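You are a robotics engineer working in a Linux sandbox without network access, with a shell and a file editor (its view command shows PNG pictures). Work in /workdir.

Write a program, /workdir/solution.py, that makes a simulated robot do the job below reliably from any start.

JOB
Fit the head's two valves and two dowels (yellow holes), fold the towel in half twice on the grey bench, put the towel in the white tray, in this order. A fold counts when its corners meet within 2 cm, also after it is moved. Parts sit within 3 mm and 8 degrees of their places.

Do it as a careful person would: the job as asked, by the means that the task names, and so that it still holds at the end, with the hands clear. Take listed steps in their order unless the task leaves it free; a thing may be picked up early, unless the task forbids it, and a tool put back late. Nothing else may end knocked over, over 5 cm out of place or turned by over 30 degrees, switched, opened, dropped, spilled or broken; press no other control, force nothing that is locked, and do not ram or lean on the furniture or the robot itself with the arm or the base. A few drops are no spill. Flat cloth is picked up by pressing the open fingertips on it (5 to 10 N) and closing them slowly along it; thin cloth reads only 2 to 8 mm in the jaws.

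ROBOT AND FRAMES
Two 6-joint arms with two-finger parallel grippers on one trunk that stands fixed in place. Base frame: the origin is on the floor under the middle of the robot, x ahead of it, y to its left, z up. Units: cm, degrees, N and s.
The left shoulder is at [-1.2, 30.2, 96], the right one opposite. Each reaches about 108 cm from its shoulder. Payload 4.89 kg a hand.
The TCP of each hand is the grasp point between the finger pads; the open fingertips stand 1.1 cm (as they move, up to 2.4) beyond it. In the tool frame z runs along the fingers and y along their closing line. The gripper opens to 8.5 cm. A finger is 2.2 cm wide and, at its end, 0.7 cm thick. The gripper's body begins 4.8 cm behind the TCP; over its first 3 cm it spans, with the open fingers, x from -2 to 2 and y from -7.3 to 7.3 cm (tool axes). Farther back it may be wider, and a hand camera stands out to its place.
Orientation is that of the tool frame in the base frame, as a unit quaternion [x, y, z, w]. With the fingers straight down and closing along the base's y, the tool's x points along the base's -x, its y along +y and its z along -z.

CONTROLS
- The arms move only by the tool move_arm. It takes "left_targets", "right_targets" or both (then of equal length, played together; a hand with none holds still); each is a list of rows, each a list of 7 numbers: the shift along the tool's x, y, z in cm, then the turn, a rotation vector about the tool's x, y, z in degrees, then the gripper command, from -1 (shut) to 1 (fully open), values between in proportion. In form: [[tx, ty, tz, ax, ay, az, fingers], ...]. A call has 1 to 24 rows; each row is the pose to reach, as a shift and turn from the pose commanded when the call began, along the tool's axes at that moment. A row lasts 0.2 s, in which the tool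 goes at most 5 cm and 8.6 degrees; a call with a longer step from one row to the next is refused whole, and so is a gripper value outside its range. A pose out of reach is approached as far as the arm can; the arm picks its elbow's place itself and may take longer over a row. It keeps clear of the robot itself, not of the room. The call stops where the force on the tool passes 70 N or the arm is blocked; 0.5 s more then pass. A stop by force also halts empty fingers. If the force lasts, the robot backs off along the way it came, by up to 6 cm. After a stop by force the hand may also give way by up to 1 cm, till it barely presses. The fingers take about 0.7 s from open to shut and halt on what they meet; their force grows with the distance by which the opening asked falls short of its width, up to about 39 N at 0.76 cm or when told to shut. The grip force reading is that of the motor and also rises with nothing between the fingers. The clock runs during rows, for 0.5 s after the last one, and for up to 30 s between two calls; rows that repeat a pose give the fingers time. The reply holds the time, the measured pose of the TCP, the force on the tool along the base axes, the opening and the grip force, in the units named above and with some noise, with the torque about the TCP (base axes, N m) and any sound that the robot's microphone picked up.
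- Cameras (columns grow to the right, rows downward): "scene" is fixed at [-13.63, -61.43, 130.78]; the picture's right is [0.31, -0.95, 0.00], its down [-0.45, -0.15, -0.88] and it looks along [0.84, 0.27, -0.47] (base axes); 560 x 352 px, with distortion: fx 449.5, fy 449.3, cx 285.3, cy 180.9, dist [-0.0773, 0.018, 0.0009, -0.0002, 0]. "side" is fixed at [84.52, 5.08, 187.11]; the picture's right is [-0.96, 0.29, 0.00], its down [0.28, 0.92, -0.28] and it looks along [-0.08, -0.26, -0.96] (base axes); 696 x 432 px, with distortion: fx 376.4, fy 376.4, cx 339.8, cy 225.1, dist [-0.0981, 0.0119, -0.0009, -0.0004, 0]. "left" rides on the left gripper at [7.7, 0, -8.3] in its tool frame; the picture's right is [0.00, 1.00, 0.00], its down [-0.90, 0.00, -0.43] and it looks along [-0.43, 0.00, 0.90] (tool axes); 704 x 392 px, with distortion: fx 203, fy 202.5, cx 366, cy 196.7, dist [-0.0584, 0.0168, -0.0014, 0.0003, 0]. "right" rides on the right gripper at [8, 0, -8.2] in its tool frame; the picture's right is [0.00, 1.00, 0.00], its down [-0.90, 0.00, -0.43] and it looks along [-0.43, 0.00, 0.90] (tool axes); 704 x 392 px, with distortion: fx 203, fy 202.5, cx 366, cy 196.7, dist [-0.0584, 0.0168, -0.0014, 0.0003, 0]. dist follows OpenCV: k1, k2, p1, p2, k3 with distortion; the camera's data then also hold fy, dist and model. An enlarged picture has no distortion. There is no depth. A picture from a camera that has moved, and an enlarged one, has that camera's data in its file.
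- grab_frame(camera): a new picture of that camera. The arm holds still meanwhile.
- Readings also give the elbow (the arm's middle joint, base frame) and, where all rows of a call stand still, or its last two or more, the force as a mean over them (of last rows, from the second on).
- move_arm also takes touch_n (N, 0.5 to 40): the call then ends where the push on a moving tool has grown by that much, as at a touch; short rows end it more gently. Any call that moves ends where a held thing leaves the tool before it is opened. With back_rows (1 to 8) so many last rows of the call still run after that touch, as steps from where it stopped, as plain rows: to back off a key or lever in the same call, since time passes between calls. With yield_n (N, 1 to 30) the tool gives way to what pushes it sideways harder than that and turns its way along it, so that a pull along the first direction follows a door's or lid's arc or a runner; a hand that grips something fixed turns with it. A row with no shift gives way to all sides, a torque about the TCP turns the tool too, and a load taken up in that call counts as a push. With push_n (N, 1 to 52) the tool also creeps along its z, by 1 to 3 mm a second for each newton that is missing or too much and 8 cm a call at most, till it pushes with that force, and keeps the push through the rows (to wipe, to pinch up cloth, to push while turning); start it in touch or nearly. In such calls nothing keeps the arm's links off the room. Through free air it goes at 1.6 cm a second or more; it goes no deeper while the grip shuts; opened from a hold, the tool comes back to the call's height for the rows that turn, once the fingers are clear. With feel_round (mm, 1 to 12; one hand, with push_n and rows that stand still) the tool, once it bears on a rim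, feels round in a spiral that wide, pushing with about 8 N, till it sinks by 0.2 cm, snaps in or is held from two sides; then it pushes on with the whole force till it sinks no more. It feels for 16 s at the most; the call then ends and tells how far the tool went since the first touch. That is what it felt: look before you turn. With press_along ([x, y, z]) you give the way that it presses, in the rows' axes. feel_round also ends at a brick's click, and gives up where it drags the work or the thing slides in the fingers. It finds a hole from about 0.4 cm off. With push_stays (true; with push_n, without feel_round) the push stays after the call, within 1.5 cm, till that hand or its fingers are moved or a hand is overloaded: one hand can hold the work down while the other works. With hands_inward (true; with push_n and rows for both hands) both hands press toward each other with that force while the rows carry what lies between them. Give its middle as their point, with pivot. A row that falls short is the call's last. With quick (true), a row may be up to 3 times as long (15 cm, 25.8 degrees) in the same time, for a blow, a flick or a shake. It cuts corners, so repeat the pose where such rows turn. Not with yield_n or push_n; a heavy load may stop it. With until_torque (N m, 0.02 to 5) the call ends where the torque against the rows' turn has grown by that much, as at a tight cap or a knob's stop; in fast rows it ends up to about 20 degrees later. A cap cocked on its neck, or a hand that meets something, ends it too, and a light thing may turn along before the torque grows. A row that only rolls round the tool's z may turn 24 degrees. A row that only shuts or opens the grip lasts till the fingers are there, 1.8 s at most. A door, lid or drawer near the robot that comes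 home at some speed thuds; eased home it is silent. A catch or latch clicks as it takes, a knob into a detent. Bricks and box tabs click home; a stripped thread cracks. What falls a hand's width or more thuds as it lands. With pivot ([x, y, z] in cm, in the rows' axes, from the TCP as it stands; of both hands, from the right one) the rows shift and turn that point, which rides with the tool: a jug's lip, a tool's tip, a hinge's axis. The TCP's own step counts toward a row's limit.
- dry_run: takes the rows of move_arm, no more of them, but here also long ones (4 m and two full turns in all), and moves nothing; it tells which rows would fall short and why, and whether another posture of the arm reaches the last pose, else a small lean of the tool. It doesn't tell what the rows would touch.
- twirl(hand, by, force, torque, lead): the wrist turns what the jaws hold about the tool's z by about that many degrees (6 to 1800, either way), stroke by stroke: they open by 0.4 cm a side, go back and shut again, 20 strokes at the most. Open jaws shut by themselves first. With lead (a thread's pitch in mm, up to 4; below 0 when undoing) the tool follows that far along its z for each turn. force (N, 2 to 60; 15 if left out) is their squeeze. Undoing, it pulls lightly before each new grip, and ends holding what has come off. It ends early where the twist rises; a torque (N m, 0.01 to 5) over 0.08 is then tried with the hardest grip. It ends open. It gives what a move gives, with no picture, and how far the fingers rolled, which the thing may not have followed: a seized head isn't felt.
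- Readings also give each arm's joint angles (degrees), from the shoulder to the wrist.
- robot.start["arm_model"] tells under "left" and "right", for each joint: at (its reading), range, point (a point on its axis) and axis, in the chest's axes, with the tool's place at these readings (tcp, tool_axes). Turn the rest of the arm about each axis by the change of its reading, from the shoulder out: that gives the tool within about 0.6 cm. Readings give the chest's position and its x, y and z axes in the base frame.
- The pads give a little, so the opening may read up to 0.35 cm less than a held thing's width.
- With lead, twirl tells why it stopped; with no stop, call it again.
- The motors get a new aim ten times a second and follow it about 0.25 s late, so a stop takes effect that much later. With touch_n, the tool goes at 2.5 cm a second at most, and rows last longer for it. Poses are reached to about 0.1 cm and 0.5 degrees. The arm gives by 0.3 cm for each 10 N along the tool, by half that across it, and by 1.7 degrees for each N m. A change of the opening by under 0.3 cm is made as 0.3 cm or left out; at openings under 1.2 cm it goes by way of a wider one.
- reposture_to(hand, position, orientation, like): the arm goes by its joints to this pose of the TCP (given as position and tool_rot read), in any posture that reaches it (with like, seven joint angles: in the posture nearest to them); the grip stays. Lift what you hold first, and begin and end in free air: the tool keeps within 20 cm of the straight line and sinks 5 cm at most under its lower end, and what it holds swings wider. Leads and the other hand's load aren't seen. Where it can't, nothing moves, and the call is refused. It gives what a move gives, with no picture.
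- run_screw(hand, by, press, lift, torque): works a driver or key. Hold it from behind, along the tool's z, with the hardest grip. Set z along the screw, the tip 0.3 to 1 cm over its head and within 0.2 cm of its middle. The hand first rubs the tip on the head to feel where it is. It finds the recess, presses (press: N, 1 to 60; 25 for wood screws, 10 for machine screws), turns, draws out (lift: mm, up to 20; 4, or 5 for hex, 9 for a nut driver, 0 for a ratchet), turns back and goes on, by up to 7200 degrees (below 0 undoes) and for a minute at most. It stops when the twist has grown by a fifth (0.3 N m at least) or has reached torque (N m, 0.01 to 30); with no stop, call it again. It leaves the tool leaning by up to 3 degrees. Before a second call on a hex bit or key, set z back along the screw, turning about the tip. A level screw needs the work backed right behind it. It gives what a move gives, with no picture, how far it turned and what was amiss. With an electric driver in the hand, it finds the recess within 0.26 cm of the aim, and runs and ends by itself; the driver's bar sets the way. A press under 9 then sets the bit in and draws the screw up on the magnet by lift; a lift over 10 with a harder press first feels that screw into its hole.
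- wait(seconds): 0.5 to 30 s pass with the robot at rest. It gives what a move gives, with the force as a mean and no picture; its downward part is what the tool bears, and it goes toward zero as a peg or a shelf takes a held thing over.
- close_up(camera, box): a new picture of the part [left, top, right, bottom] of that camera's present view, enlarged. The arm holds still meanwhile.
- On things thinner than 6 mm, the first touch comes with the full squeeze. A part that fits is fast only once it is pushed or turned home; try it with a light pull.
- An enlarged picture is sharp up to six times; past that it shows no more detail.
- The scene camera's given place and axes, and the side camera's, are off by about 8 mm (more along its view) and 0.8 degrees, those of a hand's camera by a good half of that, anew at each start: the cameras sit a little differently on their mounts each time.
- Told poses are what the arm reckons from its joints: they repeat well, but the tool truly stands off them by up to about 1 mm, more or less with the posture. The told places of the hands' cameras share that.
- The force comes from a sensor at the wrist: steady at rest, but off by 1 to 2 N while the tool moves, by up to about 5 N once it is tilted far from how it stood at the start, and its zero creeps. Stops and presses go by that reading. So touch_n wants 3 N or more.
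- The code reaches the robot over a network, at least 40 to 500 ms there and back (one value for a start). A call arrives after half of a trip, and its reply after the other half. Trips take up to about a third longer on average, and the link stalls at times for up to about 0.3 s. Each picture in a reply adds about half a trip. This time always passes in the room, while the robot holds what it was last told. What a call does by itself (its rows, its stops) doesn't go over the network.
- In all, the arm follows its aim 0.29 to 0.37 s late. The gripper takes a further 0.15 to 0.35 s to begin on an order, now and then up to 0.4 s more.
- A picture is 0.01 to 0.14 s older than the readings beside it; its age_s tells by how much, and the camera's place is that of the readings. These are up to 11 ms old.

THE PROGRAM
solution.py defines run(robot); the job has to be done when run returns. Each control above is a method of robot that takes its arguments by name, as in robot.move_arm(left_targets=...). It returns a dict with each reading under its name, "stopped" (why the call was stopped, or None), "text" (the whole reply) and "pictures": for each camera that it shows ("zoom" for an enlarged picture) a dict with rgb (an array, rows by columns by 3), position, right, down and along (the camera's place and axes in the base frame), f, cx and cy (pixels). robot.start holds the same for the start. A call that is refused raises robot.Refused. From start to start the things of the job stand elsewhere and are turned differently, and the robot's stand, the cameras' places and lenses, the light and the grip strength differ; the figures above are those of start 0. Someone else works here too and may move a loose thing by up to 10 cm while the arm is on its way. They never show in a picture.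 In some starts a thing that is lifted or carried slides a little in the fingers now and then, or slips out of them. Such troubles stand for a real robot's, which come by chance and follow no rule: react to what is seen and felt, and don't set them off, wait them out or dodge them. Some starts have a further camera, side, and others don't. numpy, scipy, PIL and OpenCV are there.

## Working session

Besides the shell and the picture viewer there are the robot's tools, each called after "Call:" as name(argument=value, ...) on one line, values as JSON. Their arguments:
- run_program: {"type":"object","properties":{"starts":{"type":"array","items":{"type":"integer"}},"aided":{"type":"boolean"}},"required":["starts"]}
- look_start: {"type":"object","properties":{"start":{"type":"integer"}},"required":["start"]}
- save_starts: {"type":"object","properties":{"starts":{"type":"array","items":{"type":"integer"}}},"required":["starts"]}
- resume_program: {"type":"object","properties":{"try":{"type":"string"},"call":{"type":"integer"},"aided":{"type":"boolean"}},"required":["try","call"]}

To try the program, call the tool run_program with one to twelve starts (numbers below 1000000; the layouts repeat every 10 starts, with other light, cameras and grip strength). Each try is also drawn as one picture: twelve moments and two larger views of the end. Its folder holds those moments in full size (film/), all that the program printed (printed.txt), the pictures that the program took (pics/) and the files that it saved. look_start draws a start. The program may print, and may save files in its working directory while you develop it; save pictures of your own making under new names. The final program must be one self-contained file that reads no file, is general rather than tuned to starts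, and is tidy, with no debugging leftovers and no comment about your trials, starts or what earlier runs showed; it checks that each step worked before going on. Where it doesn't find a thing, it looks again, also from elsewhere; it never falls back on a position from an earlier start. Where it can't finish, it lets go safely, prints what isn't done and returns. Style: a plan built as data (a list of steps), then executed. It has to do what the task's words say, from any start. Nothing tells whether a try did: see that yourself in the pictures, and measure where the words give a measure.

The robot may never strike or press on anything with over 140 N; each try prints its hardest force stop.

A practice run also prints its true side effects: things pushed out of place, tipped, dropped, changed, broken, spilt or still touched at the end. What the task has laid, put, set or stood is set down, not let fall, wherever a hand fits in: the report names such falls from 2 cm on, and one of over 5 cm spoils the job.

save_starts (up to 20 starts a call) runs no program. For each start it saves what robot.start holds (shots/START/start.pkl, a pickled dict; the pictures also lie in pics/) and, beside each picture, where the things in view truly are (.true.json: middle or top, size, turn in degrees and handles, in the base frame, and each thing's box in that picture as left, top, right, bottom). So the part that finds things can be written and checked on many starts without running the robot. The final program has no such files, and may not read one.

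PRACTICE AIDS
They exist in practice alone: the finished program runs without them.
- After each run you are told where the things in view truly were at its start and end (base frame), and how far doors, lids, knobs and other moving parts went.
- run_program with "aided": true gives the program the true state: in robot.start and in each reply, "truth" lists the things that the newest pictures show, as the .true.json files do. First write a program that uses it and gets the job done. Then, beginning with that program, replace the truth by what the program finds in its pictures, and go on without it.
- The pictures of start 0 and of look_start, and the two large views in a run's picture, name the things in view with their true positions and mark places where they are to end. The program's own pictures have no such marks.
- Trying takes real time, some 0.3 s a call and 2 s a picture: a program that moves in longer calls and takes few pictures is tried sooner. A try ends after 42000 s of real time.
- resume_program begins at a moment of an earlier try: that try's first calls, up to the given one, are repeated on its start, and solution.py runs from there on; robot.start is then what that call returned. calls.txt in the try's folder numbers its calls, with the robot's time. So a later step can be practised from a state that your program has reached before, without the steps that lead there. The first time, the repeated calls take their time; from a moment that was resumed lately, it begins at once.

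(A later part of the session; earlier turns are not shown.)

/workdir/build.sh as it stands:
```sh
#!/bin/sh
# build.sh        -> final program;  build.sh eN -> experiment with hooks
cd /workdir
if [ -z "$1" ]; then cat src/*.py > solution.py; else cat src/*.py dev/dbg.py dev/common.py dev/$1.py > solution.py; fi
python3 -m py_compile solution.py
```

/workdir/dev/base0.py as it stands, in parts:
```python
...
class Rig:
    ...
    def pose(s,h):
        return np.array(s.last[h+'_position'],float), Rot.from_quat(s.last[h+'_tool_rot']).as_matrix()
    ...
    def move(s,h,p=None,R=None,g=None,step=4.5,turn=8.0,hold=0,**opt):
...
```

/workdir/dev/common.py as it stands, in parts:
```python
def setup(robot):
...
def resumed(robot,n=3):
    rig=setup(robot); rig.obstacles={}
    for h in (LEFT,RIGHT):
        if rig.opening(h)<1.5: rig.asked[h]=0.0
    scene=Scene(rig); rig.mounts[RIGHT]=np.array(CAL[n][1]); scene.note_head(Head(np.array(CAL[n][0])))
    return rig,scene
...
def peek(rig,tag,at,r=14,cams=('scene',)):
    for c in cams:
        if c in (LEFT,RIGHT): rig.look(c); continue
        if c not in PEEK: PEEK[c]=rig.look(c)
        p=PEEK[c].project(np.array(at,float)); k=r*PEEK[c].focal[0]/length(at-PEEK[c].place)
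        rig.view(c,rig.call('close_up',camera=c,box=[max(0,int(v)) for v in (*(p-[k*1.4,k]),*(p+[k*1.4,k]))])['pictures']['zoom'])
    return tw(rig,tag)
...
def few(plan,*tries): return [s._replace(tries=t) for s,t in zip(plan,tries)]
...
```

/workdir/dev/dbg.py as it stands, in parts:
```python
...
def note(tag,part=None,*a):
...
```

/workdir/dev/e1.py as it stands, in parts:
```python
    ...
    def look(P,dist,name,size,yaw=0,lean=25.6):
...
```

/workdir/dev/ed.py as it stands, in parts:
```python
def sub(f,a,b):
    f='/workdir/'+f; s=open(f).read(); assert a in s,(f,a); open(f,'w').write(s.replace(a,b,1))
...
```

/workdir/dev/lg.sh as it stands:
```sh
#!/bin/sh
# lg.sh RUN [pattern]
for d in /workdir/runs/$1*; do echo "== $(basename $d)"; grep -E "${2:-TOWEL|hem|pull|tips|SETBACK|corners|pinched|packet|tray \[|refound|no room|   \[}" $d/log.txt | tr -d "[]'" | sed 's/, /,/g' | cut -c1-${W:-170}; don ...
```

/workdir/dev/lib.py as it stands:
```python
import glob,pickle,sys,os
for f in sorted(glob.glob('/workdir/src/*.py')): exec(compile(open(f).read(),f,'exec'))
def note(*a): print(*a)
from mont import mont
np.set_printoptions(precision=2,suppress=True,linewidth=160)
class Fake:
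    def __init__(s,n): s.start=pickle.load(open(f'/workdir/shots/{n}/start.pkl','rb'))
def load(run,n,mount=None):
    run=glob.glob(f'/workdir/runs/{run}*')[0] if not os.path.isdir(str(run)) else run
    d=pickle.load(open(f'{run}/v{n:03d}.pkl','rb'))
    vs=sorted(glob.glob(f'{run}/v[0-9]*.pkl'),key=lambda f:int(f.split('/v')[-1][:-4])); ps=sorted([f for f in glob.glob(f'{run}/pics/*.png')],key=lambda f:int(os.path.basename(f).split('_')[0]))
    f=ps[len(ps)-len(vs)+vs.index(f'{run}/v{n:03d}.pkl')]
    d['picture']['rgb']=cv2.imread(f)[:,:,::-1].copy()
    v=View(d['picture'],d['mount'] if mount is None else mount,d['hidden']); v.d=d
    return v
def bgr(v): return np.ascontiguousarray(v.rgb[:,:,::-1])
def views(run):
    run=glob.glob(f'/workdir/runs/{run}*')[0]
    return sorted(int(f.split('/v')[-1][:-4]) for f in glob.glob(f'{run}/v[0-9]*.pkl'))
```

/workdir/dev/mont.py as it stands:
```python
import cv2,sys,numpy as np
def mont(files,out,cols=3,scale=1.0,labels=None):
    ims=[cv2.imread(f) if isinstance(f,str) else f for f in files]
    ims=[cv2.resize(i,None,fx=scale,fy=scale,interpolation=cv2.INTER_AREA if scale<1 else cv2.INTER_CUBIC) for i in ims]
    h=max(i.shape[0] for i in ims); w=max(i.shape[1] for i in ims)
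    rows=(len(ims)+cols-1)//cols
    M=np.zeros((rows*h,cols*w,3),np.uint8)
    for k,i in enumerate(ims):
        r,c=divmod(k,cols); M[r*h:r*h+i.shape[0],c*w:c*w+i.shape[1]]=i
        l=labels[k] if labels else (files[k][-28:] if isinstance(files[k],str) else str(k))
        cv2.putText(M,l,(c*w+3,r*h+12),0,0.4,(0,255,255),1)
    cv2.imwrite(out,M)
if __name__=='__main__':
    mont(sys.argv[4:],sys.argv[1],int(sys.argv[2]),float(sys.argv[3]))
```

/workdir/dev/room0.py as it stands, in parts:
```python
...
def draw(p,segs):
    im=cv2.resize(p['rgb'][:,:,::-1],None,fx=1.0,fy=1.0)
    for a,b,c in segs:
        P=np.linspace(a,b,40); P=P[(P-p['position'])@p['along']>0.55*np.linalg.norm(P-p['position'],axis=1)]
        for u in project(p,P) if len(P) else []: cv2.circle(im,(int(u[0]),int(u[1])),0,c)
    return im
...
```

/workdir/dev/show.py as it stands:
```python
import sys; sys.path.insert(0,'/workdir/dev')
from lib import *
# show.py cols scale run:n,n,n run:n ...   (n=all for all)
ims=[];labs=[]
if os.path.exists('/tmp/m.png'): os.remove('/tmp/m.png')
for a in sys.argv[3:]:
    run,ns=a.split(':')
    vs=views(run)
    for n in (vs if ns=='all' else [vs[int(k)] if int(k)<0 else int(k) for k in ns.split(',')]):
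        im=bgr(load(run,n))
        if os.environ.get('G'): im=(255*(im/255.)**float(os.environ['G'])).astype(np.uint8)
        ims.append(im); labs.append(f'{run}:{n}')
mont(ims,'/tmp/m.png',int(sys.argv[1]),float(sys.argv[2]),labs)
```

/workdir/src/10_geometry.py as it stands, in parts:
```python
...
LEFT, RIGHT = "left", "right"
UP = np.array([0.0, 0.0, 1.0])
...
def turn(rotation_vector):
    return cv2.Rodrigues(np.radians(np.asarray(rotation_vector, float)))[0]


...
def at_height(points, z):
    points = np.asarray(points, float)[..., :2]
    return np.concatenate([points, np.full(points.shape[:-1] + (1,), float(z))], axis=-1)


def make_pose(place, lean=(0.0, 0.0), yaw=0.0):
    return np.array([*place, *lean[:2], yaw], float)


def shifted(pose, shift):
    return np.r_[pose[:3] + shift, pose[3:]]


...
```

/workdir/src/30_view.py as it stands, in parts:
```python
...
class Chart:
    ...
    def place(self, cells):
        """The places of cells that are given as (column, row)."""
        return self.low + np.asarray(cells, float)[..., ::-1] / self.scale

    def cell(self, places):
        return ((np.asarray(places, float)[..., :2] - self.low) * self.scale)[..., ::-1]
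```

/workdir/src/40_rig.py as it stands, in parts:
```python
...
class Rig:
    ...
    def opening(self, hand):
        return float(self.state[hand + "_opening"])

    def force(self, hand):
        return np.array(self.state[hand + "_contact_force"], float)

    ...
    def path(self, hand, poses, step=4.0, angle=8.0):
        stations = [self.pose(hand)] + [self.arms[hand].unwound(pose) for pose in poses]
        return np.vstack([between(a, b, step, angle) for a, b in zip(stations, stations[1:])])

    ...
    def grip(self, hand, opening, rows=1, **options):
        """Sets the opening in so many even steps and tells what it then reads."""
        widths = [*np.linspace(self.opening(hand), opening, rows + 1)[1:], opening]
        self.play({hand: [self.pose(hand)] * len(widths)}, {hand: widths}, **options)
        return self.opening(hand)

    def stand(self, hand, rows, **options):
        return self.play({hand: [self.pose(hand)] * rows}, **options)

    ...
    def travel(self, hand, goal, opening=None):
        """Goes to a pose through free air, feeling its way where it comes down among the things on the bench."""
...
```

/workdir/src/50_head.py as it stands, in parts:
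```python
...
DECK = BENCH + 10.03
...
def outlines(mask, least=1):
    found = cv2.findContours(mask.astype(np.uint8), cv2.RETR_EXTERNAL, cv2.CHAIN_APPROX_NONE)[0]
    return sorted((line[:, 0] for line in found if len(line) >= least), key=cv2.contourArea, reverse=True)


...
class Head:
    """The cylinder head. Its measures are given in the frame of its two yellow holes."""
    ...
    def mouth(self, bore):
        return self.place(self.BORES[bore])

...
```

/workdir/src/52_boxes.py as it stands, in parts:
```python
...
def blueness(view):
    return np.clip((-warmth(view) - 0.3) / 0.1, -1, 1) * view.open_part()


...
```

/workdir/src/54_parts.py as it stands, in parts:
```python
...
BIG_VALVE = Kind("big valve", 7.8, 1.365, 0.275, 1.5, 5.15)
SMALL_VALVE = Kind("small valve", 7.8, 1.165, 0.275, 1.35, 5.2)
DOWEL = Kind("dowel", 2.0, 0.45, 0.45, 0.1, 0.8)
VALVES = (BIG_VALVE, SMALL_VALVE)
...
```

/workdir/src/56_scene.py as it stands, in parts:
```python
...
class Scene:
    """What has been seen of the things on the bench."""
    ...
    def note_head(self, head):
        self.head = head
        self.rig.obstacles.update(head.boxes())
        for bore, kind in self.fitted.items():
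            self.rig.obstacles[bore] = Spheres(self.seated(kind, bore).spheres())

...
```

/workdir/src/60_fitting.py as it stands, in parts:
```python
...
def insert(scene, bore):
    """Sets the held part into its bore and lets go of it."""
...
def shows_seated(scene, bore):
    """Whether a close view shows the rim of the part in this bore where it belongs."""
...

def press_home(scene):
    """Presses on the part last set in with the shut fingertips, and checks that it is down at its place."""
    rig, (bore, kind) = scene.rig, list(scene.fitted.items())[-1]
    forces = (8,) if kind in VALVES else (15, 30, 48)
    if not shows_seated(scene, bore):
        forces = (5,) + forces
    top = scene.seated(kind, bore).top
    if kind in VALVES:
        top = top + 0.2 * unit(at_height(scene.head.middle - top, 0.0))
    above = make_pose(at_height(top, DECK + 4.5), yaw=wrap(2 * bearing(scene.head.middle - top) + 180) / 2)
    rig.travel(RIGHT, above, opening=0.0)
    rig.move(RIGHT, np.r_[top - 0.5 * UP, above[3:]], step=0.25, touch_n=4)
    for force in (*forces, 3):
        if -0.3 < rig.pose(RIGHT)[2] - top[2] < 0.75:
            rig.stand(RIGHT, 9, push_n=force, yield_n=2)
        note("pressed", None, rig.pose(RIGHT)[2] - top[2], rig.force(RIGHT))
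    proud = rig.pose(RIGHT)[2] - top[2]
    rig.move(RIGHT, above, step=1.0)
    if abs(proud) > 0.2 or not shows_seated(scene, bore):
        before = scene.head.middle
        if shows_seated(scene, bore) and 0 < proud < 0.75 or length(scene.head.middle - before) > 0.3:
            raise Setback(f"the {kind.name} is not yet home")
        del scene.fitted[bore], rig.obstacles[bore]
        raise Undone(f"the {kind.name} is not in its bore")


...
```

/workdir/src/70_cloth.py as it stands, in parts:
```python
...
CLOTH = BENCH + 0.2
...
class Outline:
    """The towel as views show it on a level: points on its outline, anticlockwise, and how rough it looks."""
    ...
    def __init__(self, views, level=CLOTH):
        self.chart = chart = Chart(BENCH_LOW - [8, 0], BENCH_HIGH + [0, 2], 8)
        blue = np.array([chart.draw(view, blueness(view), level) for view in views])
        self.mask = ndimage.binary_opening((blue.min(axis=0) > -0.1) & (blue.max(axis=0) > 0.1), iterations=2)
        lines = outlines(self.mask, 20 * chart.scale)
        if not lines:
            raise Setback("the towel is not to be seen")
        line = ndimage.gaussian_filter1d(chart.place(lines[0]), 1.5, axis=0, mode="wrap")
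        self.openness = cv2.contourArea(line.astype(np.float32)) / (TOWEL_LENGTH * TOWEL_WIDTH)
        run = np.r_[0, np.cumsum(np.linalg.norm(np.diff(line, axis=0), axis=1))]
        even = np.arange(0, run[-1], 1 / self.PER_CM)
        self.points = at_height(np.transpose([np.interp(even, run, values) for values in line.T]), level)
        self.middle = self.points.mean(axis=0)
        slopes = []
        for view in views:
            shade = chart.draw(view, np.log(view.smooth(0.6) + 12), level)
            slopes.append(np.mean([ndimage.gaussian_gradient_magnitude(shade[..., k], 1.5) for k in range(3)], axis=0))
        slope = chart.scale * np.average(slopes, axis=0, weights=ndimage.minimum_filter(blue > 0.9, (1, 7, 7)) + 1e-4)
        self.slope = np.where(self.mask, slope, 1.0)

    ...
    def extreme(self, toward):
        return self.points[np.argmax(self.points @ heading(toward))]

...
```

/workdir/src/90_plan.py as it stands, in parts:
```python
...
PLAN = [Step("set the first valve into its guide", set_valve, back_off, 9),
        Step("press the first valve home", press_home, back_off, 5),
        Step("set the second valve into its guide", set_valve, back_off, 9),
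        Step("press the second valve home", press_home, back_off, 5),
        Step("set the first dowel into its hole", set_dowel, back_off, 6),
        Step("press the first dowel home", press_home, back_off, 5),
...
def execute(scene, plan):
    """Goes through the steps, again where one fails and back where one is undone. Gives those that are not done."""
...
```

```bash
cd /workdir && sed -n '/spread the towel/,$p' runs/055_start44/log.txt | tr -d "[]'" | sed 's/, /,/g' | grep -v " at " | cut -c1-200 | head -70; echo; sed -n '/set the first dowel/,$p' runs/055_start42/log.txt | tr -d "[]'" | sed 's/, /,/g' | cut -c1-200 | head -64
```

```text
235 462s STEP spread the towel
  TOWEL  80.7,-8.8,73.1,91.7,-9.0,76.1,86.3,2.3,73.1,65.4,0.1,73.1 0.32 79.6
255 494s spots {right: 85.84,3.89,73.2,-53.06,left: 68.95,-0.24,73.2,224.89} {right: 85.84,3.89,73.2,-1.21,9.93,96.94,left: 68.95,-0.24,73.2,19.33,5.14,14.89}
260 511s still 0.88 268.53
263 519s pressed right,73.42,-0.9,-1.3,6.7 left,73.52,-0.7,0.0,6.6
264 536s pinched right,73.49,-0.9,-1.5,7.2,0.44 left,73.5,-0.4,0.3,7.0,0.08
265 538s SETBACK Setback(the fingers missed the towel) 
268 544s STEP spread the towel
  TOWEL  80.7,-8.9,73.1,91.7,-9.1,76.0,88.4,2.0,73.1,65.8,1.2,73.1 0.33 79.3
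288 579s spots {right: 87.1,3.59,73.2,-45.83,left: 69.56,0.38,73.2,217.89} {right: 87.1,3.59,73.2,-6.12,24.24,104.17,left: 69.56,0.38,73.2,7.89,6.14,37.89}
293 596s still 1.02 266.02
296 604s pressed right,73.79,-1.0,-1.9,5.7 left,73.35,-1.2,-1.6,6.9
297 621s pinched right,73.74,-2.0,-1.3,7.3,0.36 left,73.35,-0.2,-1.0,8.3,0.23
302 635s pull 20.54
  TOWEL hanging 65.8,3.1,75.9,67.1,-23.3,78.7,65.9,-18.3,111.2,66.4,6.7,112.0 0.08 114.3
306 644s hem 57.55,1.35,73.2
  TOWEL  57.2,2.4,73.1,63.5,-26.5,73.1,70.1,-18.2,102.4,70.6,6.4,103.1 0.27 105.2
308 646s hem 61.95,2.75,73.2
  TOWEL  61.9,3.4,73.1,66.1,-25.8,73.1,71.6,-18.1,103.9,72.0,6.4,104.8 0.23 106.8
  TOWEL  61.9,3.4,73.2,65.6,-25.9,73.1,81.4,-18.1,74.2,81.6,5.1,74.2 0.5 77.8
319 671s corners 0.49 83.06,5.7,-131,23.5,61.94,3.33,-42,23.0,65.87,-25.93,55,17.5,85.49,-23.34,141,4.75
319 671s STEP fold the towel in half
319 671s corners 0.49 83.06,5.7,-131,23.5,61.94,3.33,-42,23.0,65.87,-25.93,55,17.5,85.49,-23.34,141,4.75
324 688s left mount -0.23,0.01,-0.36,0.0,0.0,0.0
327 700s still 0.0 446.62
337 728s taken right,-0.3,-1.4,1.7,0.16 left,2.3,-0.9,9.1,0.16
  TOWEL taken 54.9,7.9,74.7,55.8,-21.3,73.7,72.2,-15.0,74.2,74.6,8.1,74.2 0.5 77.8
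343 749s ahead -3.5
347 756s tips 59.46,8.71,73.2,75.69,-23.07,73.2
  TOWEL  64.0,7.5,81.5,64.8,-21.8,80.6,60.1,-18.9,73.8,62.1,10.1,73.2 0.52 81.5
352 776s ahead -3.5
356 783s tips 59.63,8.95,73.2,75.75,-22.73,73.2
  TOWEL  64.0,7.5,81.4,64.8,-21.7,80.6,60.6,-18.7,73.8,62.2,10.3,73.2 0.51 81.4
361 804s ahead -3.87
365 810s tips 59.42,9.19,73.2,75.43,-22.64,73.2
  TOWEL  63.5,7.4,81.5,64.4,-21.7,80.7,60.3,-18.4,73.8,62.2,10.6,73.2 0.51 81.5
370 831s ahead -3.5
374 838s tips 59.69,9.16,73.2,75.63,-22.79,73.2
  TOWEL  63.9,7.5,81.5,64.7,-21.7,80.6,60.6,-18.6,73.8,62.4,10.5,73.2 0.51 81.5
374 838s SETBACK Setback("the towels lower edge does not lie where it should") 
380 853s pull 25.84
  TOWEL hanging 64.7,7.9,118.7,65.7,-21.6,117.8,63.9,-19.1,76.7,64.8,9.6,77.4 0.06 118.7
384 861s hem 55.3,-16.53,73.2
  TOWEL  68.2,7.4,109.8,69.0,-21.5,108.6,54.8,-18.3,71.4,57.9,10.6,73.1 0.34 109.8
386 863s hem 62.93,-18.3,73.2
  TOWEL  69.5,7.4,111.2,71.0,-21.5,110.2,63.0,-18.8,73.5,65.1,10.2,73.1 0.19 111.2
390 877s STEP fold the towel in half
390 877s SETBACK Undone(the towel has to be laid out anew) 
391 878s STEP spread the towel
  TOWEL  80.3,8.6,73.6,79.9,-20.8,74.3,63.4,-18.8,73.7,64.9,10.2,73.2 0.52 75.1
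411 913s spots {right: 65.96,-17.11,73.2,-93.68,left: 67.58,8.03,73.2,86.32} {right: 65.96,-17.11,73.2,-0.0,-0.0,86.32,left: 67.58,8.03,73.2,0.32,4.99,-93.68}
416 930s still 0.0 185.61
419 938s pressed right,73.17,-0.7,-0.6,7.4 left,73.24,-0.2,-0.1,7.3
420 955s pinched right,73.17,-0.2,-0.1,6.1,0.29 left,73.22,-0.5,-0.1,8.8,0.23
425 967s pull 26.41
  TOWEL hanging 67.7,11.0,75.5,65.1,-18.2,73.8,65.1,-21.1,112.6,65.4,8.9,110.7 0.06 113.8
429 975s hem 57.18,-8.4,73.2
  TOWEL  57.1,11.6,70.3,56.4,-17.5,68.4,69.2,-20.7,103.6,69.2,8.9,102.0 0.35 104.9
431 978s hem 57.83,-16.15,73.2
  TOWEL  62.6,12.4,73.1,57.8,-16.6,73.5,70.8,-20.7,105.1,70.1,9.0,103.8 0.31 106.5
  TOWEL  63.7,12.1,73.1,61.5,-17.3,73.5,83.4,-21.0,74.6,82.1,8.2,73.9 0.59 75.8
442 1003s corners 0.58 63.85,12.2,-50,25.75,61.46,-17.39,40,22.0,86.84,-18.72,150,2.0,86.24,10.59,-134,2.0

167 326s STEP set the first dowel into its hole
184 351s close dowel < dowel 0.04,0.24,0.0 tilt 0 0 > 0.72
189 358s hold 0.76 0,180,0.35,1
192 363s last dowel < dowel 0.05,0.23,0.0 tilt 0 0 > 0.59
193 367s down 0.02,-0.02,-0.01,0.23,0.11,-0.11 -0.1,-0.7,0.3
196 371s in hand dowel < dowel 0.06,0.15,-0.03 tilt 0 0 > 0.52 0.46 -0.07,-0.01,-0.03,0.34 0.0,0.51,0.73
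198 375s lookout 75.64,-34.83,87.88,0.23,-0.0,-0.11 0.21
199 375s in hand dowel < dowel 0.03,0.16,-0.02 tilt 0 0 > 0.56 0.54 -0.05,0.07,-0.01,0.04 0.0,0.54,0.68
203 382s touch 0.01,0.02,-0.14,0.0,0.11,-0.0 -0.2,-1.0,1.1
204 384s felt 0.05,-0.03,-0.63,0.23,0.11,-0.0 -0.6,-0.1,12.7
207 391s STEP press the first dowel home
210 393s seat dowel < dowel -0.01,0.17,-0.17 tilt 3 0 > 0.2,0.56,0.59
213 401s pressed -0.11 -3.6,-0.3,15.8
214 404s pressed -0.12 -0.7,-1.8,29.2
215 407s pressed -0.13 -0.7,0.2,47.0
216 409s pressed -0.09 -0.3,-0.5,4.4
220 413s seat dowel < dowel 0.11,0.19,0.03 tilt 3 0 > 0.43,0.63,0.66
220 413s STEP set the second dowel into its hole
237 437s close dowel < dowel 0.11,0.28,0.0 tilt 0 0 > 0.66
242 443s hold 1.13 16,135,0.16,1
245 450s last dowel < dowel 0.08,0.27,0.0 tilt 0 0 > 0.66
246 453s down 0.06,0.02,-0.04,0.35,-0.07,-0.0 -0.8,-0.6,0.5
249 458s in hand dowel < dowel 0.13,0.2,0.0 tilt 1 0 > 0.53 0.52 0.07,0.02,0.05,0.05 0.0,0.5,0.71
251 463s lookout 73.11,-48.43,88.04,-9.07,12.94,-54.96 0.08
252 463s in hand dowel < dowel 0.07,0.12,-0.02 tilt 1 0 > 0.59 0.56 0.09,0.02,0.04,0.06 0.0,0.57,0.71
256 470s touch -0.01,0.0,-0.01,0.03,0.31,0.03 -0.1,-2.3,1.2
257 472s felt 0.14,-0.16,-0.16,0.23,0.2,0.03 0.8,-5.4,13.7
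   258 None {the right tool went since the first touch: -0.02,0.07,-0.43}
258 489s felt 0.1,-0.12,-0.61,-0.35,0.11,0.13 -7.7,-2.9,8.8
261 496s STEP press the second dowel home
264 498s seat dowel < dowel -0.05,0.35,-0.57 tilt 19 0 > 0.33,0.15,0.47
267 506s pressed 0.57 -1.2,-0.6,4.6
268 508s pressed 0.55 -1.0,0.6,13.5
269 511s pressed 0.4 -1.1,-0.8,28.6
270 514s pressed 0.31 -3.6,-0.5,48.9
271 516s pressed 0.35 0.1,-0.5,5.0
275 520s seat dowel < dowel -0.05,0.33,-0.37 tilt 15 0 > 0.2,0.21,0.67
275 520s SETBACK Undone(the dowel is not in its bore) 
276 522s STEP set the second dowel into its hole
289 538s guess dowel < dowel -4.88,-26.08,-10.15 tilt 15 90 > 0.15
289 538s guess dowel < small 36.9,-31.29,-4.25 tilt 0 90 > 0.12
289 538s guess dowel < dowel 9.32,-26.44,-10.15 tilt 15 90 > 0.1
289 538s guess dowel < dowel -1.5,-25.91,-10.15 tilt 15 90 > 0.09
293 565s close dowel < dowel 0.99,-2.66,-0.12 tilt 15 90 > 0.3
298 578s close dowel < dowel 0.58,-14.09,-6.55 tilt 15 90 > 0.22
302 584s close dowel < dowel 0.88,-17.13,-6.55 tilt 15 90 > 0.39
307 591s hold inf None
307 591s SETBACK Setback(the hand has no room at the dowel) 
308 592s STEP set the second dowel into its hole
321 609s guess dowel < small 38.31,-27.63,-4.25 tilt 0 90 > 0.17
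321 609s guess dowel < small 35.46,-31.29,-4.25 tilt 0 90 > 0.13
321 609s guess dowel < dowel 18.71,-25.69,-10.15 tilt 15 90 > 0.13
321 609s guess dowel < dowel -5.82,-25.81,-10.15 tilt 15 90 > 0.12
325 636s close dowel < dowel 1.8,-3.59,-0.12 tilt 15 90 > 0.22
329 647s close dowel < dowel 0.56,-14.11,-6.55 tilt 15 90 > 0.37
330 647s hold inf None
330 647s SETBACK Setback(the hand has no room at the dowel) 
331 649s STEP set the second dowel into its hole
344 666s guess dowel < dowel -5.53,-26.09,-10.15 tilt 15 90 > 0.13
344 666s guess dowel < dowel 8.51,-26.63,-10.15 tilt 15 90 > 0.13
344 666s guess dowel < dowel 3.94,-26.54,-10.15 tilt 15 90 > 0.12
344 666s guess dowel < dowel 1.21,-26.55,-10.15 tilt 15 90 > 0.1
348 692s close dowel < dowel 1.27,-1.13,-0.12 tilt 15 90 > 0.35
352 703s close dowel < dowel 0.63,-14.1,-6.55 tilt 15 90 > 0.37
```

```bash
cd /workdir && sed -n '336,349p' runs/055_start44/calls.txt | cut -c1-150; cat > dev/e38.py <<'EOF'
def run(robot):
    rig,scene=resumed(robot,4)
    rig.mounts[RIGHT]=np.array([-0.37,-0.11,-0.99,-0.15,0.42,-0.05]); rig.mounts[LEFT]=np.array([-0.23,0.01,-0.36,0,0,0])
    rig.look(LEFT); rig.look(RIGHT); peek(rig,'x',np.array([66,-8,77.]),20)
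EOF
./build.sh e38
```

```text
336 725.6 s move_arm
337 728.4 s move_arm
338 728.7 s grab_frame
339 734.1 s move_arm
340 738.8 s move_arm
341 744.2 s move_arm
342 748.9 s move_arm
343 749.1 s grab_frame
344 751.4 s move_arm
345 756.0 s move_arm
346 756.2 s grab_frame
347 756.7 s grab_frame
348 762.0 s move_arm
349 766.3 s move_arm
```

Call:
resume_program(try="055_start44", call=345, aided=true)

```text
start 44: the program ran to its end; ended at 758 s after 6 calls; force stops 0; side effects: shop towel is still touched; picture: runs/056_start44/film.png
truly, at the start (base frame, cm): scraped cylinder head middle [68.7, -32.7, 78.0], turned 25.0 degrees; big lapped valve middle [78.5, -69.7, 73.8], turned 129.0 degrees; small lapped valve middle [70.9, -66.8, 73.7], turned -114.0 degrees; dowel sleeve middle [66.5, -54.1, 77.6], turned -72.0 degrees; dowel sleeve middle [67.5, -57.3, 77.6], turned -72.0 degrees; towel middle [80.1, -4.1, 75.0], its own corners [[80.7, -8.8, 73.1], [91.7, -9.0, 76.1], [86.3, 2.3, 73.1], [65.4, 0.1, 73.1]], 32% lying open; grey bench top [83.4, -28.8, 73.0], turned -90.0 degrees; white tray top [96.7, -55.9, 73.4], turned -91.0 degrees; valve block middle [71.6, -54.3, 75.2], turned -72.0 degrees
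truly, at the end (base frame, cm): scraped cylinder head middle [74.8, -34.9, 78.0], turned 24.0 degrees; big lapped valve middle [75.4, -34.7, 77.8], turned 172.0 degrees; small lapped valve middle [76.4, -37.5, 77.7], turned -32.0 degrees; dowel sleeve middle [71.8, -33.8, 83.2], turned 49.0 degrees; towel middle [71.4, -6.0, 74.3], its own corners [[64.0, 7.5, 81.5], [64.8, -21.8, 80.6], [60.1, -18.9, 73.8], [62.1, 10.1, 73.2]], 52% lying open; grey bench top [83.4, -28.8, 73.0], turned -90.0 degrees; white tray top [96.7, -55.9, 73.4], turned -91.0 degrees; valve block middle [71.6, -54.3, 75.2], turned -72.0 degrees; measuring jug middle [89.6, 37.7, 67.1], turned -91.0 degrees
```

```bash
cd /workdir && ls runs/056_start44 && python3 dev/show.py 2 1.0 056_start44:all
```

```text
calls.txt
film
film.png
log.txt
pics
printed.txt
solution.py
v001.pkl
v002.pkl
v003.pkl
v004.pkl
```

View /tmp/m.png

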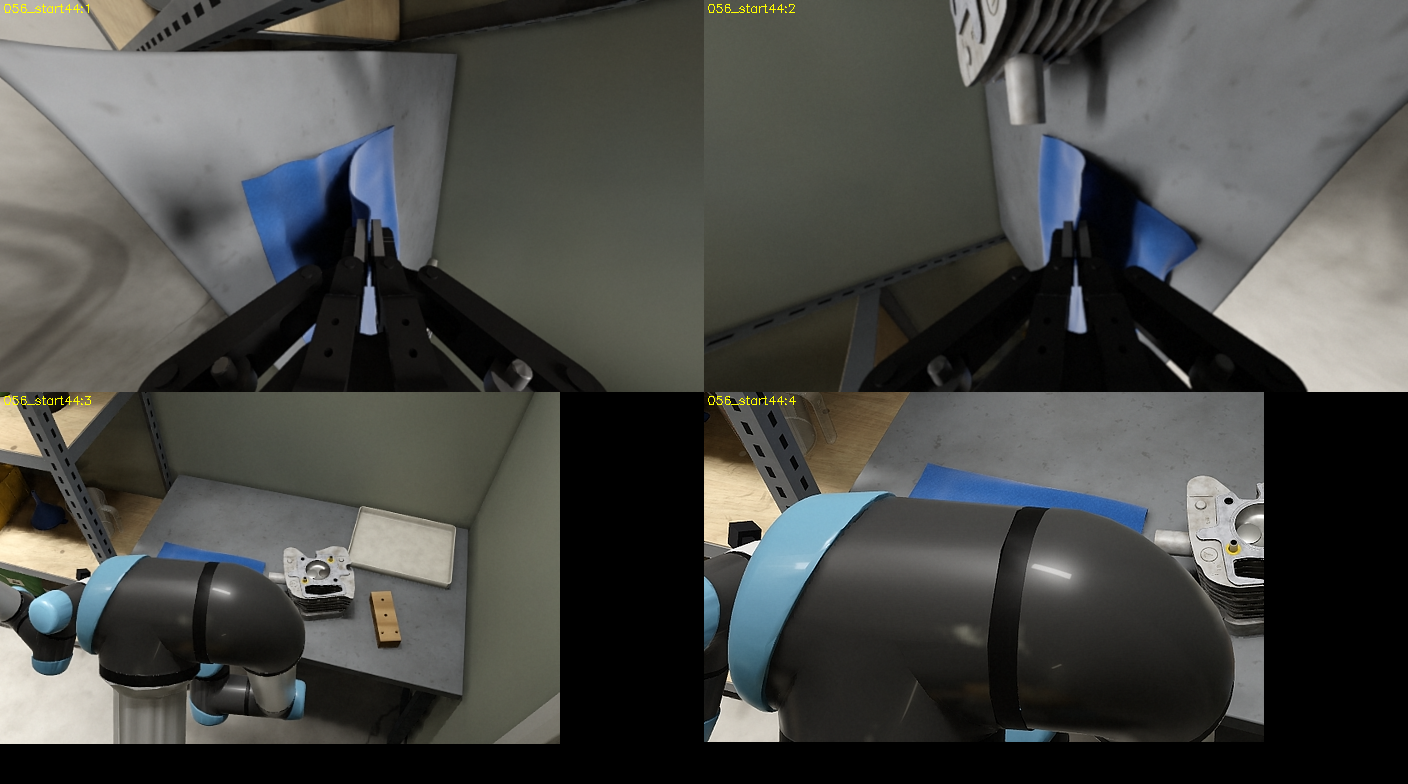

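```bash
cd /workdir && cat dev/lib.py && cat > /tmp/a.py <<'EOF'
import sys; sys.path.insert(0,'/workdir/dev')
from lib import *
ims=[]
for n in (1,2):
    v=load('056_start44',n)
    o=Outline([v])
    b=o.chart.draw(v,blueness(v),CLOTH)
    im=o.chart.draw(v,v.rgb,CLOTH)[...,::-1].copy()
    im=(255*(im/255.)**0.5).astype(np.uint8)
    cv2.polylines(im,[o.chart.cell(o.points).astype(np.int32)],True,(0,0,255),1)
    ims+= [im[::-1,::-1][150:,:480].copy(), cv2.cvtColor(((b+1)*127).astype(np.uint8),cv2.COLOR_GRAY2BGR)[::-1,::-1][150:,:480].copy()]
    print(o.extreme(225),o.extreme(135))
mont(ims,'/tmp/m.png',2,1.3,['']*4)
EOF
python3 /tmp/a.py
```

```text
import glob,pickle,sys,os
for f in sorted(glob.glob('/workdir/src/*.py')): exec(compile(open(f).read(),f,'exec'))
def note(*a): print(*a)
from mont import mont
np.set_printoptions(precision=2,suppress=True,linewidth=160)
class Fake:
    def __init__(s,n): s.start=pickle.load(open(f'/workdir/shots/{n}/start.pkl','rb'))
def load(run,n,mount=None):
    run=glob.glob(f'/workdir/runs/{run}*')[0] if not os.path.isdir(str(run)) else run
    d=pickle.load(open(f'{run}/v{n:03d}.pkl','rb'))
    vs=sorted(glob.glob(f'{run}/v[0-9]*.pkl'),key=lambda f:int(f.split('/v')[-1][:-4])); ps=sorted([f for f in glob.glob(f'{run}/pics/*.png')],key=lambda f:int(os.path.basename(f).split('_')[0]))
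    f=ps[len(ps)-len(vs)+vs.index(f'{run}/v{n:03d}.pkl')]
    d['picture']['rgb']=cv2.imread(f)[:,:,::-1].copy()
    v=View(d['picture'],d['mount'] if mount is None else mount,d['hidden']); v.d=d
    return v
def bgr(v): return np.ascontiguousarray(v.rgb[:,:,::-1])
def views(run):
    run=glob.glob(f'/workdir/runs/{run}*')[0]
    return sorted(int(f.split('/v')[-1][:-4]) for f in glob.glob(f'{run}/v[0-9]*.pkl'))
[61.8   3.08 73.2 ] [62.35  9.77 73.2 ]
[ 74.57 -20.95  73.2 ] [81.61 -1.66 73.2 ]
```

View /tmp/m.png

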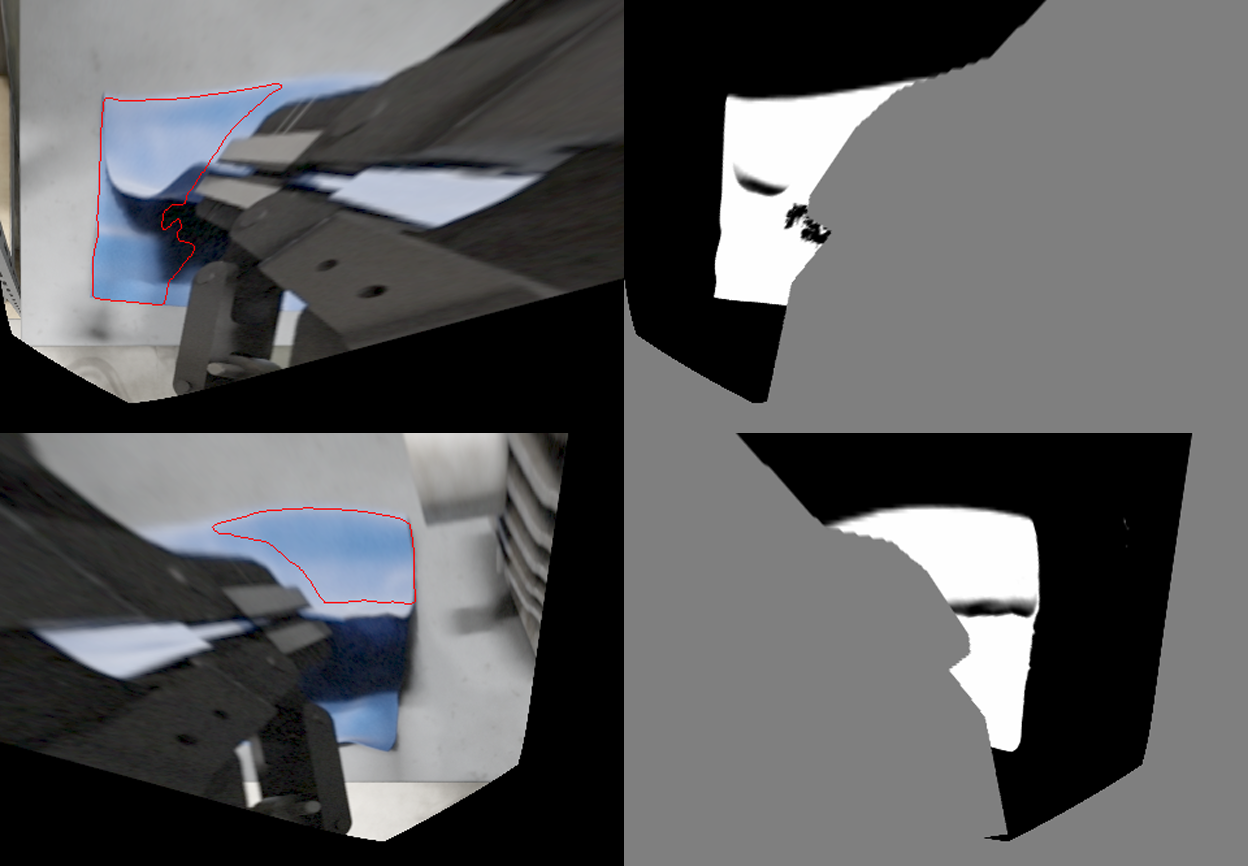

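```bash
cd /workdir && cat > dev/dowels.py <<'EOF'
import glob,re,sys
for f in sorted(glob.glob('/workdir/runs/*/log.txt')):
    if len(sys.argv)>1 and not any(('/'+a) in f for a in sys.argv[1:]): continue
    on=False; row=[]
    for l in open(f):
        if 'STEP' in l:
            if 'set the' in l or 'spread' in l:
                if row: print(f.split('/')[-2],' | '.join(row))
                row=[]
            on='dowel' in l
            continue
        if not on: continue
        w=l.split(); 
        n=[float(x) for x in re.findall(r'-?\d+\.?\d*',l.split(' ',3)[-1])] if len(w)>3 else []
        if len(w)>3 and w[2]=='hold' and len(n)>2: row.append('sl%d'%n[1])
        if len(w)>3 and w[2] in('touch','felt'): row.append('%s %.2f,%.2f,%.2f F%.0f,%.0f'%(w[2][0],*n[:3],*n[6:8]))
        if len(w)>3 and w[2]=='seat' and 'tilt' in w: row.append('tilt'+w[w.index('tilt')+1])
        if 'SETBACK' in l: row.append('SB')
    if row: print(f.split('/')[-2],' | '.join(row))
EOF
python3 dev/dowels.py | cut -c1-260 | tail -70
```

```text
024_start5 sl8 | t 0.03,-0.06,-0.14 F-0,1 | f 0.07,-0.07,-0.19 F0,-1 | sl16 | t 0.04,-0.00,-0.04 F-0,2 | f -0.07,0.04,-0.37 F0,-0
025_start20 sl0 | t -0.01,0.01,-0.07 F0,-0 | f 0.00,0.02,-0.07 F-0,-1 | f -0.03,0.11,-0.65 F-1,-0 | tilt1 | tilt1 | sl0 | t 0.02,-0.02,-0.19 F0,-0 | f 0.03,0.02,-0.25 F-1,-1 | f 0.03,0.03,-0.43 F-4,-3 | tilt0 | tilt0
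025_start24 sl0 | t 0.02,0.01,-0.16 F0,-1 | f 0.05,-0.00,-0.21 F0,0 | f 0.06,0.00,-0.33 F-2,-5 | SB | SB | t -0.01,0.00,-0.07 F-0,0 | f 0.02,-0.02,-0.09 F1,-2 | f 0.10,-0.07,-0.81 F-1,-0 | tilt2 | tilt2 | sl0 | t 0.02,-0.06,-0.14 F-0,-1 | f 0.04,-0.08,-0.77 F-
025_start27 sl16 | t 0.01,-0.01,-0.09 F0,-0 | f 0.03,-0.02,-0.14 F-0,-1 | f 0.02,-0.02,-0.34 F4,-2 | tilt2 | tilt2 | sl24 | t -0.03,-0.06,-0.14 F1,-2 | f -0.01,-0.07,-0.19 F-1,-1 | f -0.01,-0.09,-0.39 F3,-3 | tilt2 | tilt0
027_start31 sl8 | t 0.04,0.02,-0.04 F-1,0 | f 0.04,-0.03,-0.30 F-2,1 | tilt1 | tilt0 | sl0 | t 0.02,0.01,-0.08 F-0,-0 | f 0.08,-0.01,-0.12 F-2,1 | f 0.02,-0.17,-0.90 F6,4 | tilt1 | tilt1
027_start32 sl8 | t 0.01,-0.01,-0.15 F0,-0 | f 0.04,0.03,-0.82 F-2,-0 | tilt2 | tilt0 | sl16 | t 0.01,0.01,-0.11 F-0,0 | f 0.01,-0.03,-0.79 F-1,1 | tilt2 | tilt1
027_start36 sl16 | t -0.01,0.00,-0.16 F-0,-1 | f 0.05,-0.06,-0.78 F-1,0 | tilt0 | tilt0 | sl24 | t 0.06,0.03,-0.19 F-0,-1 | f 0.12,0.09,-0.33 F1,-1 | tilt4 | tilt0
027_start39 sl8 | t -0.06,0.04,-0.01 F0,-0 | f 0.15,-0.08,-0.14 F-0,-2 | f 0.12,-0.12,-0.53 F4,-4 | tilt3 | tilt1 | sl0 | t 0.01,0.01,-0.13 F0,-0 | f 0.02,-0.01,-0.34 F-1,0 | tilt1 | tilt0
052_start24 sl0 | t -0.05,-0.01,-0.15 F-0,-1 | f 0.02,-0.00,-0.56 F-1,1 | tilt1 | tilt1
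052_start24 sl0 | t 0.01,-0.04,-0.19 F-0,-0 | f 0.03,-0.06,-0.85 F-2,-1 | tilt0 | tilt3
052_start38 sl0 | t -0.05,-0.01,-0.15 F0,0 | f 0.01,-0.02,-0.18 F-2,1 | f -0.10,-0.25,-0.40 F7,1 | tilt2 | tilt2
052_start38 sl8 | t 0.04,0.03,-0.16 F0,0 | f 0.07,-0.02,-0.61 F-1,1 | tilt0 | tilt2
053_start33 sl0 | t 0.01,-0.02,-0.15 F1,1 | f 0.05,-0.01,-0.20 F1,1 | f 0.03,-0.02,-0.54 F-2,3 | tilt3 | tilt3
053_start33 sl0 | t -0.01,-0.01,-0.15 F1,1 | f 0.06,0.01,-0.52 F0,0 | tilt1 | tilt1
053_start40 sl0 | t 0.00,-0.01,-0.12 F0,0 | f 0.02,-0.01,-0.15 F-2,0 | f -0.03,-0.26,-0.42 F9,-2 | tilt4 | tilt2
053_start40 sl0 | t 0.01,0.04,-0.17 F0,-1 | f 0.04,-0.00,-0.58 F0,-0 | tilt0 | tilt3
053_start41 sl0 | t -0.02,0.07,-0.03 F-0,0 | f 0.03,-0.01,-0.06 F-0,1 | f -0.03,-0.05,-0.51 F1,1 | tilt4 | tilt0
053_start41 sl8 | t 0.01,0.06,-0.06 F-0,-1 | f 0.05,0.04,-0.09 F-2,-0 | f 0.03,-0.01,-0.91 F-1,-0 | tilt0 | tilt2
055_start42 sl0 | t 0.01,0.02,-0.14 F-0,-1 | f 0.05,-0.03,-0.63 F-1,-0 | tilt3 | tilt3
055_start42 sl16 | t -0.01,0.00,-0.01 F-0,-2 | f 0.14,-0.16,-0.16 F1,-5 | f 0.10,-0.12,-0.61 F-8,-3 | tilt19 | tilt15 | SB
055_start42 SB
055_start42 SB
055_start42 SB
055_start42 SB
055_start42 SB
055_start43 sl0 | t -0.00,0.01,-0.15 F-0,-0 | f -0.00,-0.01,-0.28 F-1,-2 | f -0.00,0.04,-0.66 F-5,-8 | tilt2 | tilt3
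055_start43 sl0 | t 0.07,0.02,-0.17 F1,-1 | f 0.05,0.04,-0.55 F-2,0 | tilt1 | tilt1
055_start44 sl0 | t 0.02,0.01,-0.15 F0,0 | f 0.02,0.01,-0.16 F0,0 | f 0.22,-0.17,-0.36 F0,6 | tilt3 | tilt1
055_start44 sl0 | t 0.02,0.02,-0.13 F1,-0 | f 0.04,0.00,-0.56 F-0,1 | tilt1 | tilt1
055_start45 sl8 | t -0.01,-0.04,-0.04 F0,0 | f 0.04,-0.04,-0.05 F-0,0 | f -0.02,0.05,-0.86 F1,0 | tilt1 | tilt1
055_start45 sl16 | t -0.09,-0.03,-0.06 F0,0 | f -0.02,-0.00,-0.09 F1,1 | f -0.07,-0.09,-0.57 F2,-2 | tilt9 | tilt1
```

```bash
cd /workdir && cat dev/ed.py && cat > dev/p1.py <<'EOF'
from ed import *
sub('70_cloth.py','''        lines = outlines(self.mask, 20 * chart.scale)
''','''        bridge = cv2.getStructuringElement(cv2.MORPH_ELLIPSE, (2 * chart.scale + 1,) * 2)
        lines = outlines(cv2.morphologyEx(self.mask.astype(np.uint8), cv2.MORPH_CLOSE, bridge), 20 * chart.scale)
''')
sub('60_fitting.py','''def press_home(scene):
    """Presses on the part last set in with the shut fingertips, and checks that it is down at its place."""
    rig, (bore, kind) = scene.rig, list(scene.fitted.items())[-1]
    forces = (8,) if kind in VALVES else (15, 30, 48)
    if not shows_seated(scene, bore):
        forces = (5,) + forces
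''','''def straighten(scene, bore):
    """Sets a dowel that leans in its hole upright, by shutting the fingers on it from two sides in turn."""
    rig = scene.rig
    for yaw in (-45, 45):
        above = make_pose(scene.head.mouth(bore) + 4.5 * UP, yaw=yaw)
        rig.travel(RIGHT, above, opening=2.8)
        if not rig.move(RIGHT, shifted(above, -4.1 * UP), step=0.4, touch_n=4):
            rig.grip(RIGHT, 0.0, rows=3)
            note("straighten", None, rig.opening(RIGHT), rig.pose(RIGHT) - above, rig.force(RIGHT))
            rig.stand(RIGHT, 6, push_n=12)
            note("straighten", None, rig.opening(RIGHT), rig.pose(RIGHT) - above, rig.force(RIGHT))
            rig.grip(RIGHT, 2.8)
        rig.move(RIGHT, above, step=1.0)


def press_home(scene):
    """Presses on the part last set in with the shut fingertips, and checks that it is down at its place."""
    rig, (bore, kind) = scene.rig, list(scene.fitted.items())[-1]
    forces = (8,) if kind in VALVES else (15, 30, 48)
    if kind == DOWEL and not shows_seated(scene, bore):
        straighten(scene, bore)
    if not shows_seated(scene, bore):
        forces = (5,) + forces
''')
EOF
cd dev && python3 p1.py && cd .. && python3 /tmp/a.py && cat > dev/e39.py <<'EOF'
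def run(robot):
    rig=setup(robot); rig.obstacles={}; scene=Scene(rig)
    rig.mounts[RIGHT]=np.array([-0.54,-0.44,0.2,0.67,0.02,-0.65])
    scene.fitted={'big guide':BIG_VALVE,'small guide':SMALL_VALVE,'first hole':DOWEL,'second hole':DOWEL}
    scene.note_head(Head(at_height([[70.95,-39.27],[66.67,-47.28]],DECK)))
    rig.travel(RIGHT,shifted(rig.pose(RIGHT),2*UP))
    execute(scene,few(PLAN[7:8],2))
EOF
./build.sh e39
```

```text
def sub(f,a,b):
    f='/workdir/'+f; s=open(f).read(); assert a in s,(f,a); open(f,'w').write(s.replace(a,b,1))
def swap(f,start,end,b):
    f='/workdir/'+f; s=open(f).read(); i=s.index(start); j=s.index(end,i+1) if end else len(s); open(f,'w').write(s[:i]+b+s[j:])Traceback (most recent call last):
  File "/workdir/dev/p1.py", line 2, in <module>
    sub('70_cloth.py','''        lines = outlines(self.mask, 20 * chart.scale)
    ~~~^^^^^^^^^^^^^^^^^^^^^^^^^^^^^^^^^^^^^^^^^^^^^^^^^^^^^^^^^^^^^^^^^^^^^^^
    ''','''        bridge = cv2.getStructuringElement(cv2.MORPH_ELLIPSE, (2 * chart.scale + 1,) * 2)
    ^^^^^^^^^^^^^^^^^^^^^^^^^^^^^^^^^^^^^^^^^^^^^^^^^^^^^^^^^^^^^^^^^^^^^^^^^^^^^^^^^^^^^^^^^^^^^^^^
            lines = outlines(cv2.morphologyEx(self.mask.astype(np.uint8), cv2.MORPH_CLOSE, bridge), 20 * chart.scale)
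            ^^^^^^^^^^^^^^^^^^^^^^^^^^^^^^^^^^^^^^^^^^^^^^^^^^^^^^^^^^^^^^^^^^^^^^^^^^^^^^^^^^^^^^^^^^^^^^^^^^^^^^^^^
    ''')
    ^^^^
  File "/workdir/dev/ed.py", line 2, in sub
    f='/workdir/'+f; s=open(f).read(); assert a in s,(f,a); open(f,'w').write(s.replace(a,b,1))
                       ~~~~^^^
FileNotFoundError: [Errno 2] No such file or directory: '/workdir/70_cloth.py'
bash: ./build.sh: No such file or directory
```

Call:
resume_program(try="055_start42", call=261, aided=true)

```text
start 42: the program ran to its end; ended at 497 s after 6 calls; force stops 0; side effects: none; picture: runs/057_start42/film.png
truly, at the start (base frame, cm): scraped cylinder head middle [67.6, -44.4, 78.0], turned 116.0 degrees; big lapped valve middle [80.9, -67.0, 73.8], turned -42.0 degrees; small lapped valve middle [57.9, -70.1, 73.4], turned 103.0 degrees; dowel sleeve middle [69.0, -61.5, 77.6], turned -89.0 degrees; dowel sleeve middle [69.1, -64.9, 77.6], turned -89.0 degrees; towel middle [80.0, -12.6, 75.0], its own corners [[78.7, -17.0, 73.1], [86.2, -21.5, 74.8], [89.7, -5.8, 73.1], [68.3, 0.0, 73.1]], 33% lying open; grey bench top [83.4, -28.8, 73.0], turned -90.0 degrees; white tray top [95.7, -53.8, 73.4], turned -90.0 degrees
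truly, at the end (base frame, cm): scraped cylinder head middle [67.8, -44.3, 78.0], turned 114.0 degrees; big lapped valve middle [67.6, -43.7, 77.8], turned -120.0 degrees; small lapped valve middle [70.4, -42.7, 77.7], turned 58.0 degrees; dowel sleeve middle [71.3, -39.5, 83.2], turned -92.0 degrees; dowel sleeve middle [66.7, -47.4, 83.8], turned 164.0 degrees; towel middle [80.0, -12.6, 75.0], its own corners [[78.7, -17.0, 73.1], [86.2, -21.5, 74.8], [89.7, -5.8, 73.1], [68.3, 0.0, 73.1]], 33% lying open; grey bench top [83.4, -28.8, 73.0], turned -90.0 degrees; white tray top [95.7, -53.8, 73.4], turned -90.0 degrees; valve block middle [73.8, -63.1, 75.2], turned -89.0 degrees; white tray middle [95.7, -53.8, 74.4], turned -90.0 degrees
```

Call:
resume_program(try="055_start42", call=275, aided=true)

```text
start 42: the program ran to its end; ended at 521 s after 6 calls; force stops 0; side effects: none; picture: runs/058_start42/film.png
truly, at the start (base frame, cm): scraped cylinder head middle [67.6, -44.4, 78.0], turned 116.0 degrees; big lapped valve middle [80.9, -67.0, 73.8], turned -42.0 degrees; small lapped valve middle [57.9, -70.1, 73.4], turned 103.0 degrees; dowel sleeve middle [69.0, -61.5, 77.6], turned -89.0 degrees; dowel sleeve middle [69.1, -64.9, 77.6], turned -89.0 degrees; towel middle [80.0, -12.6, 75.0], its own corners [[78.7, -17.0, 73.1], [86.2, -21.5, 74.8], [89.7, -5.8, 73.1], [68.3, 0.0, 73.1]], 33% lying open; grey bench top [83.4, -28.8, 73.0], turned -90.0 degrees; white tray top [95.7, -53.8, 73.4], turned -90.0 degrees
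truly, at the end (base frame, cm): scraped cylinder head middle [67.8, -44.3, 78.0], turned 114.0 degrees; big lapped valve middle [67.6, -43.7, 77.8], turned -120.0 degrees; small lapped valve middle [70.4, -42.7, 77.7], turned 58.0 degrees; dowel sleeve middle [71.3, -39.5, 83.2], turned -92.0 degrees; dowel sleeve middle [66.7, -47.4, 83.6], turned 163.0 degrees; towel middle [80.0, -12.6, 75.0], its own corners [[78.7, -17.0, 73.1], [86.2, -21.5, 74.8], [89.7, -5.8, 73.1], [68.3, 0.0, 73.1]], 33% lying open; grey bench top [83.4, -28.8, 73.0], turned -90.0 degrees; white tray top [95.7, -53.8, 73.4], turned -90.0 degrees; valve block middle [73.8, -63.1, 75.2], turned -89.0 degrees; white tray middle [95.7, -53.8, 74.4], turned -90.0 degrees
```

```bash
cd /workdir && W=200 dev/lg.sh 057 . ; W=200 dev/lg.sh 058 .
```

```text
== 057_start42
  TOWEL x 78.7,-17.0,73.1,86.2,-21.5,74.8,89.7,-5.8,73.1,68.3,0.0,73.1 0.33 79.3
== 058_start42
  TOWEL x 78.7,-17.0,73.1,86.2,-21.5,74.8,89.7,-5.8,73.1,68.3,0.0,73.1 0.33 79.3
```

```bash
cd /workdir && sed -i "s#f='/workdir/'+f;#f='/workdir/'+('' if '/' in f else 'src/')+f;#" dev/ed.py && python3 dev/p1.py && python3 /tmp/a.py && cat > dev/e39.py <<'EOF'
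def run(robot):
    rig=setup(robot); rig.obstacles={}; scene=Scene(rig)
    rig.mounts[RIGHT]=np.array([-0.54,-0.44,0.2,0.67,0.02,-0.65])
    scene.fitted={'big guide':BIG_VALVE,'small guide':SMALL_VALVE,'first hole':DOWEL,'second hole':DOWEL}
    scene.note_head(Head(at_height([[70.95,-39.27],[66.67,-47.28]],DECK)))
    rig.travel(RIGHT,shifted(rig.pose(RIGHT),2*UP))
    execute(scene,few(PLAN[7:8],2))
EOF
./build.sh e39 && tail -3 solution.py
```

```text
[61.8   3.08 73.2 ] [62.38  9.8  73.2 ]
[ 60.52 -18.82  73.2 ] [ 60.91 -16.55  73.2 ]
    scene.note_head(Head(at_height([[70.95,-39.27],[66.67,-47.28]],DECK)))
    rig.travel(RIGHT,shifted(rig.pose(RIGHT),2*UP))
    execute(scene,few(PLAN[7:8],2))
```

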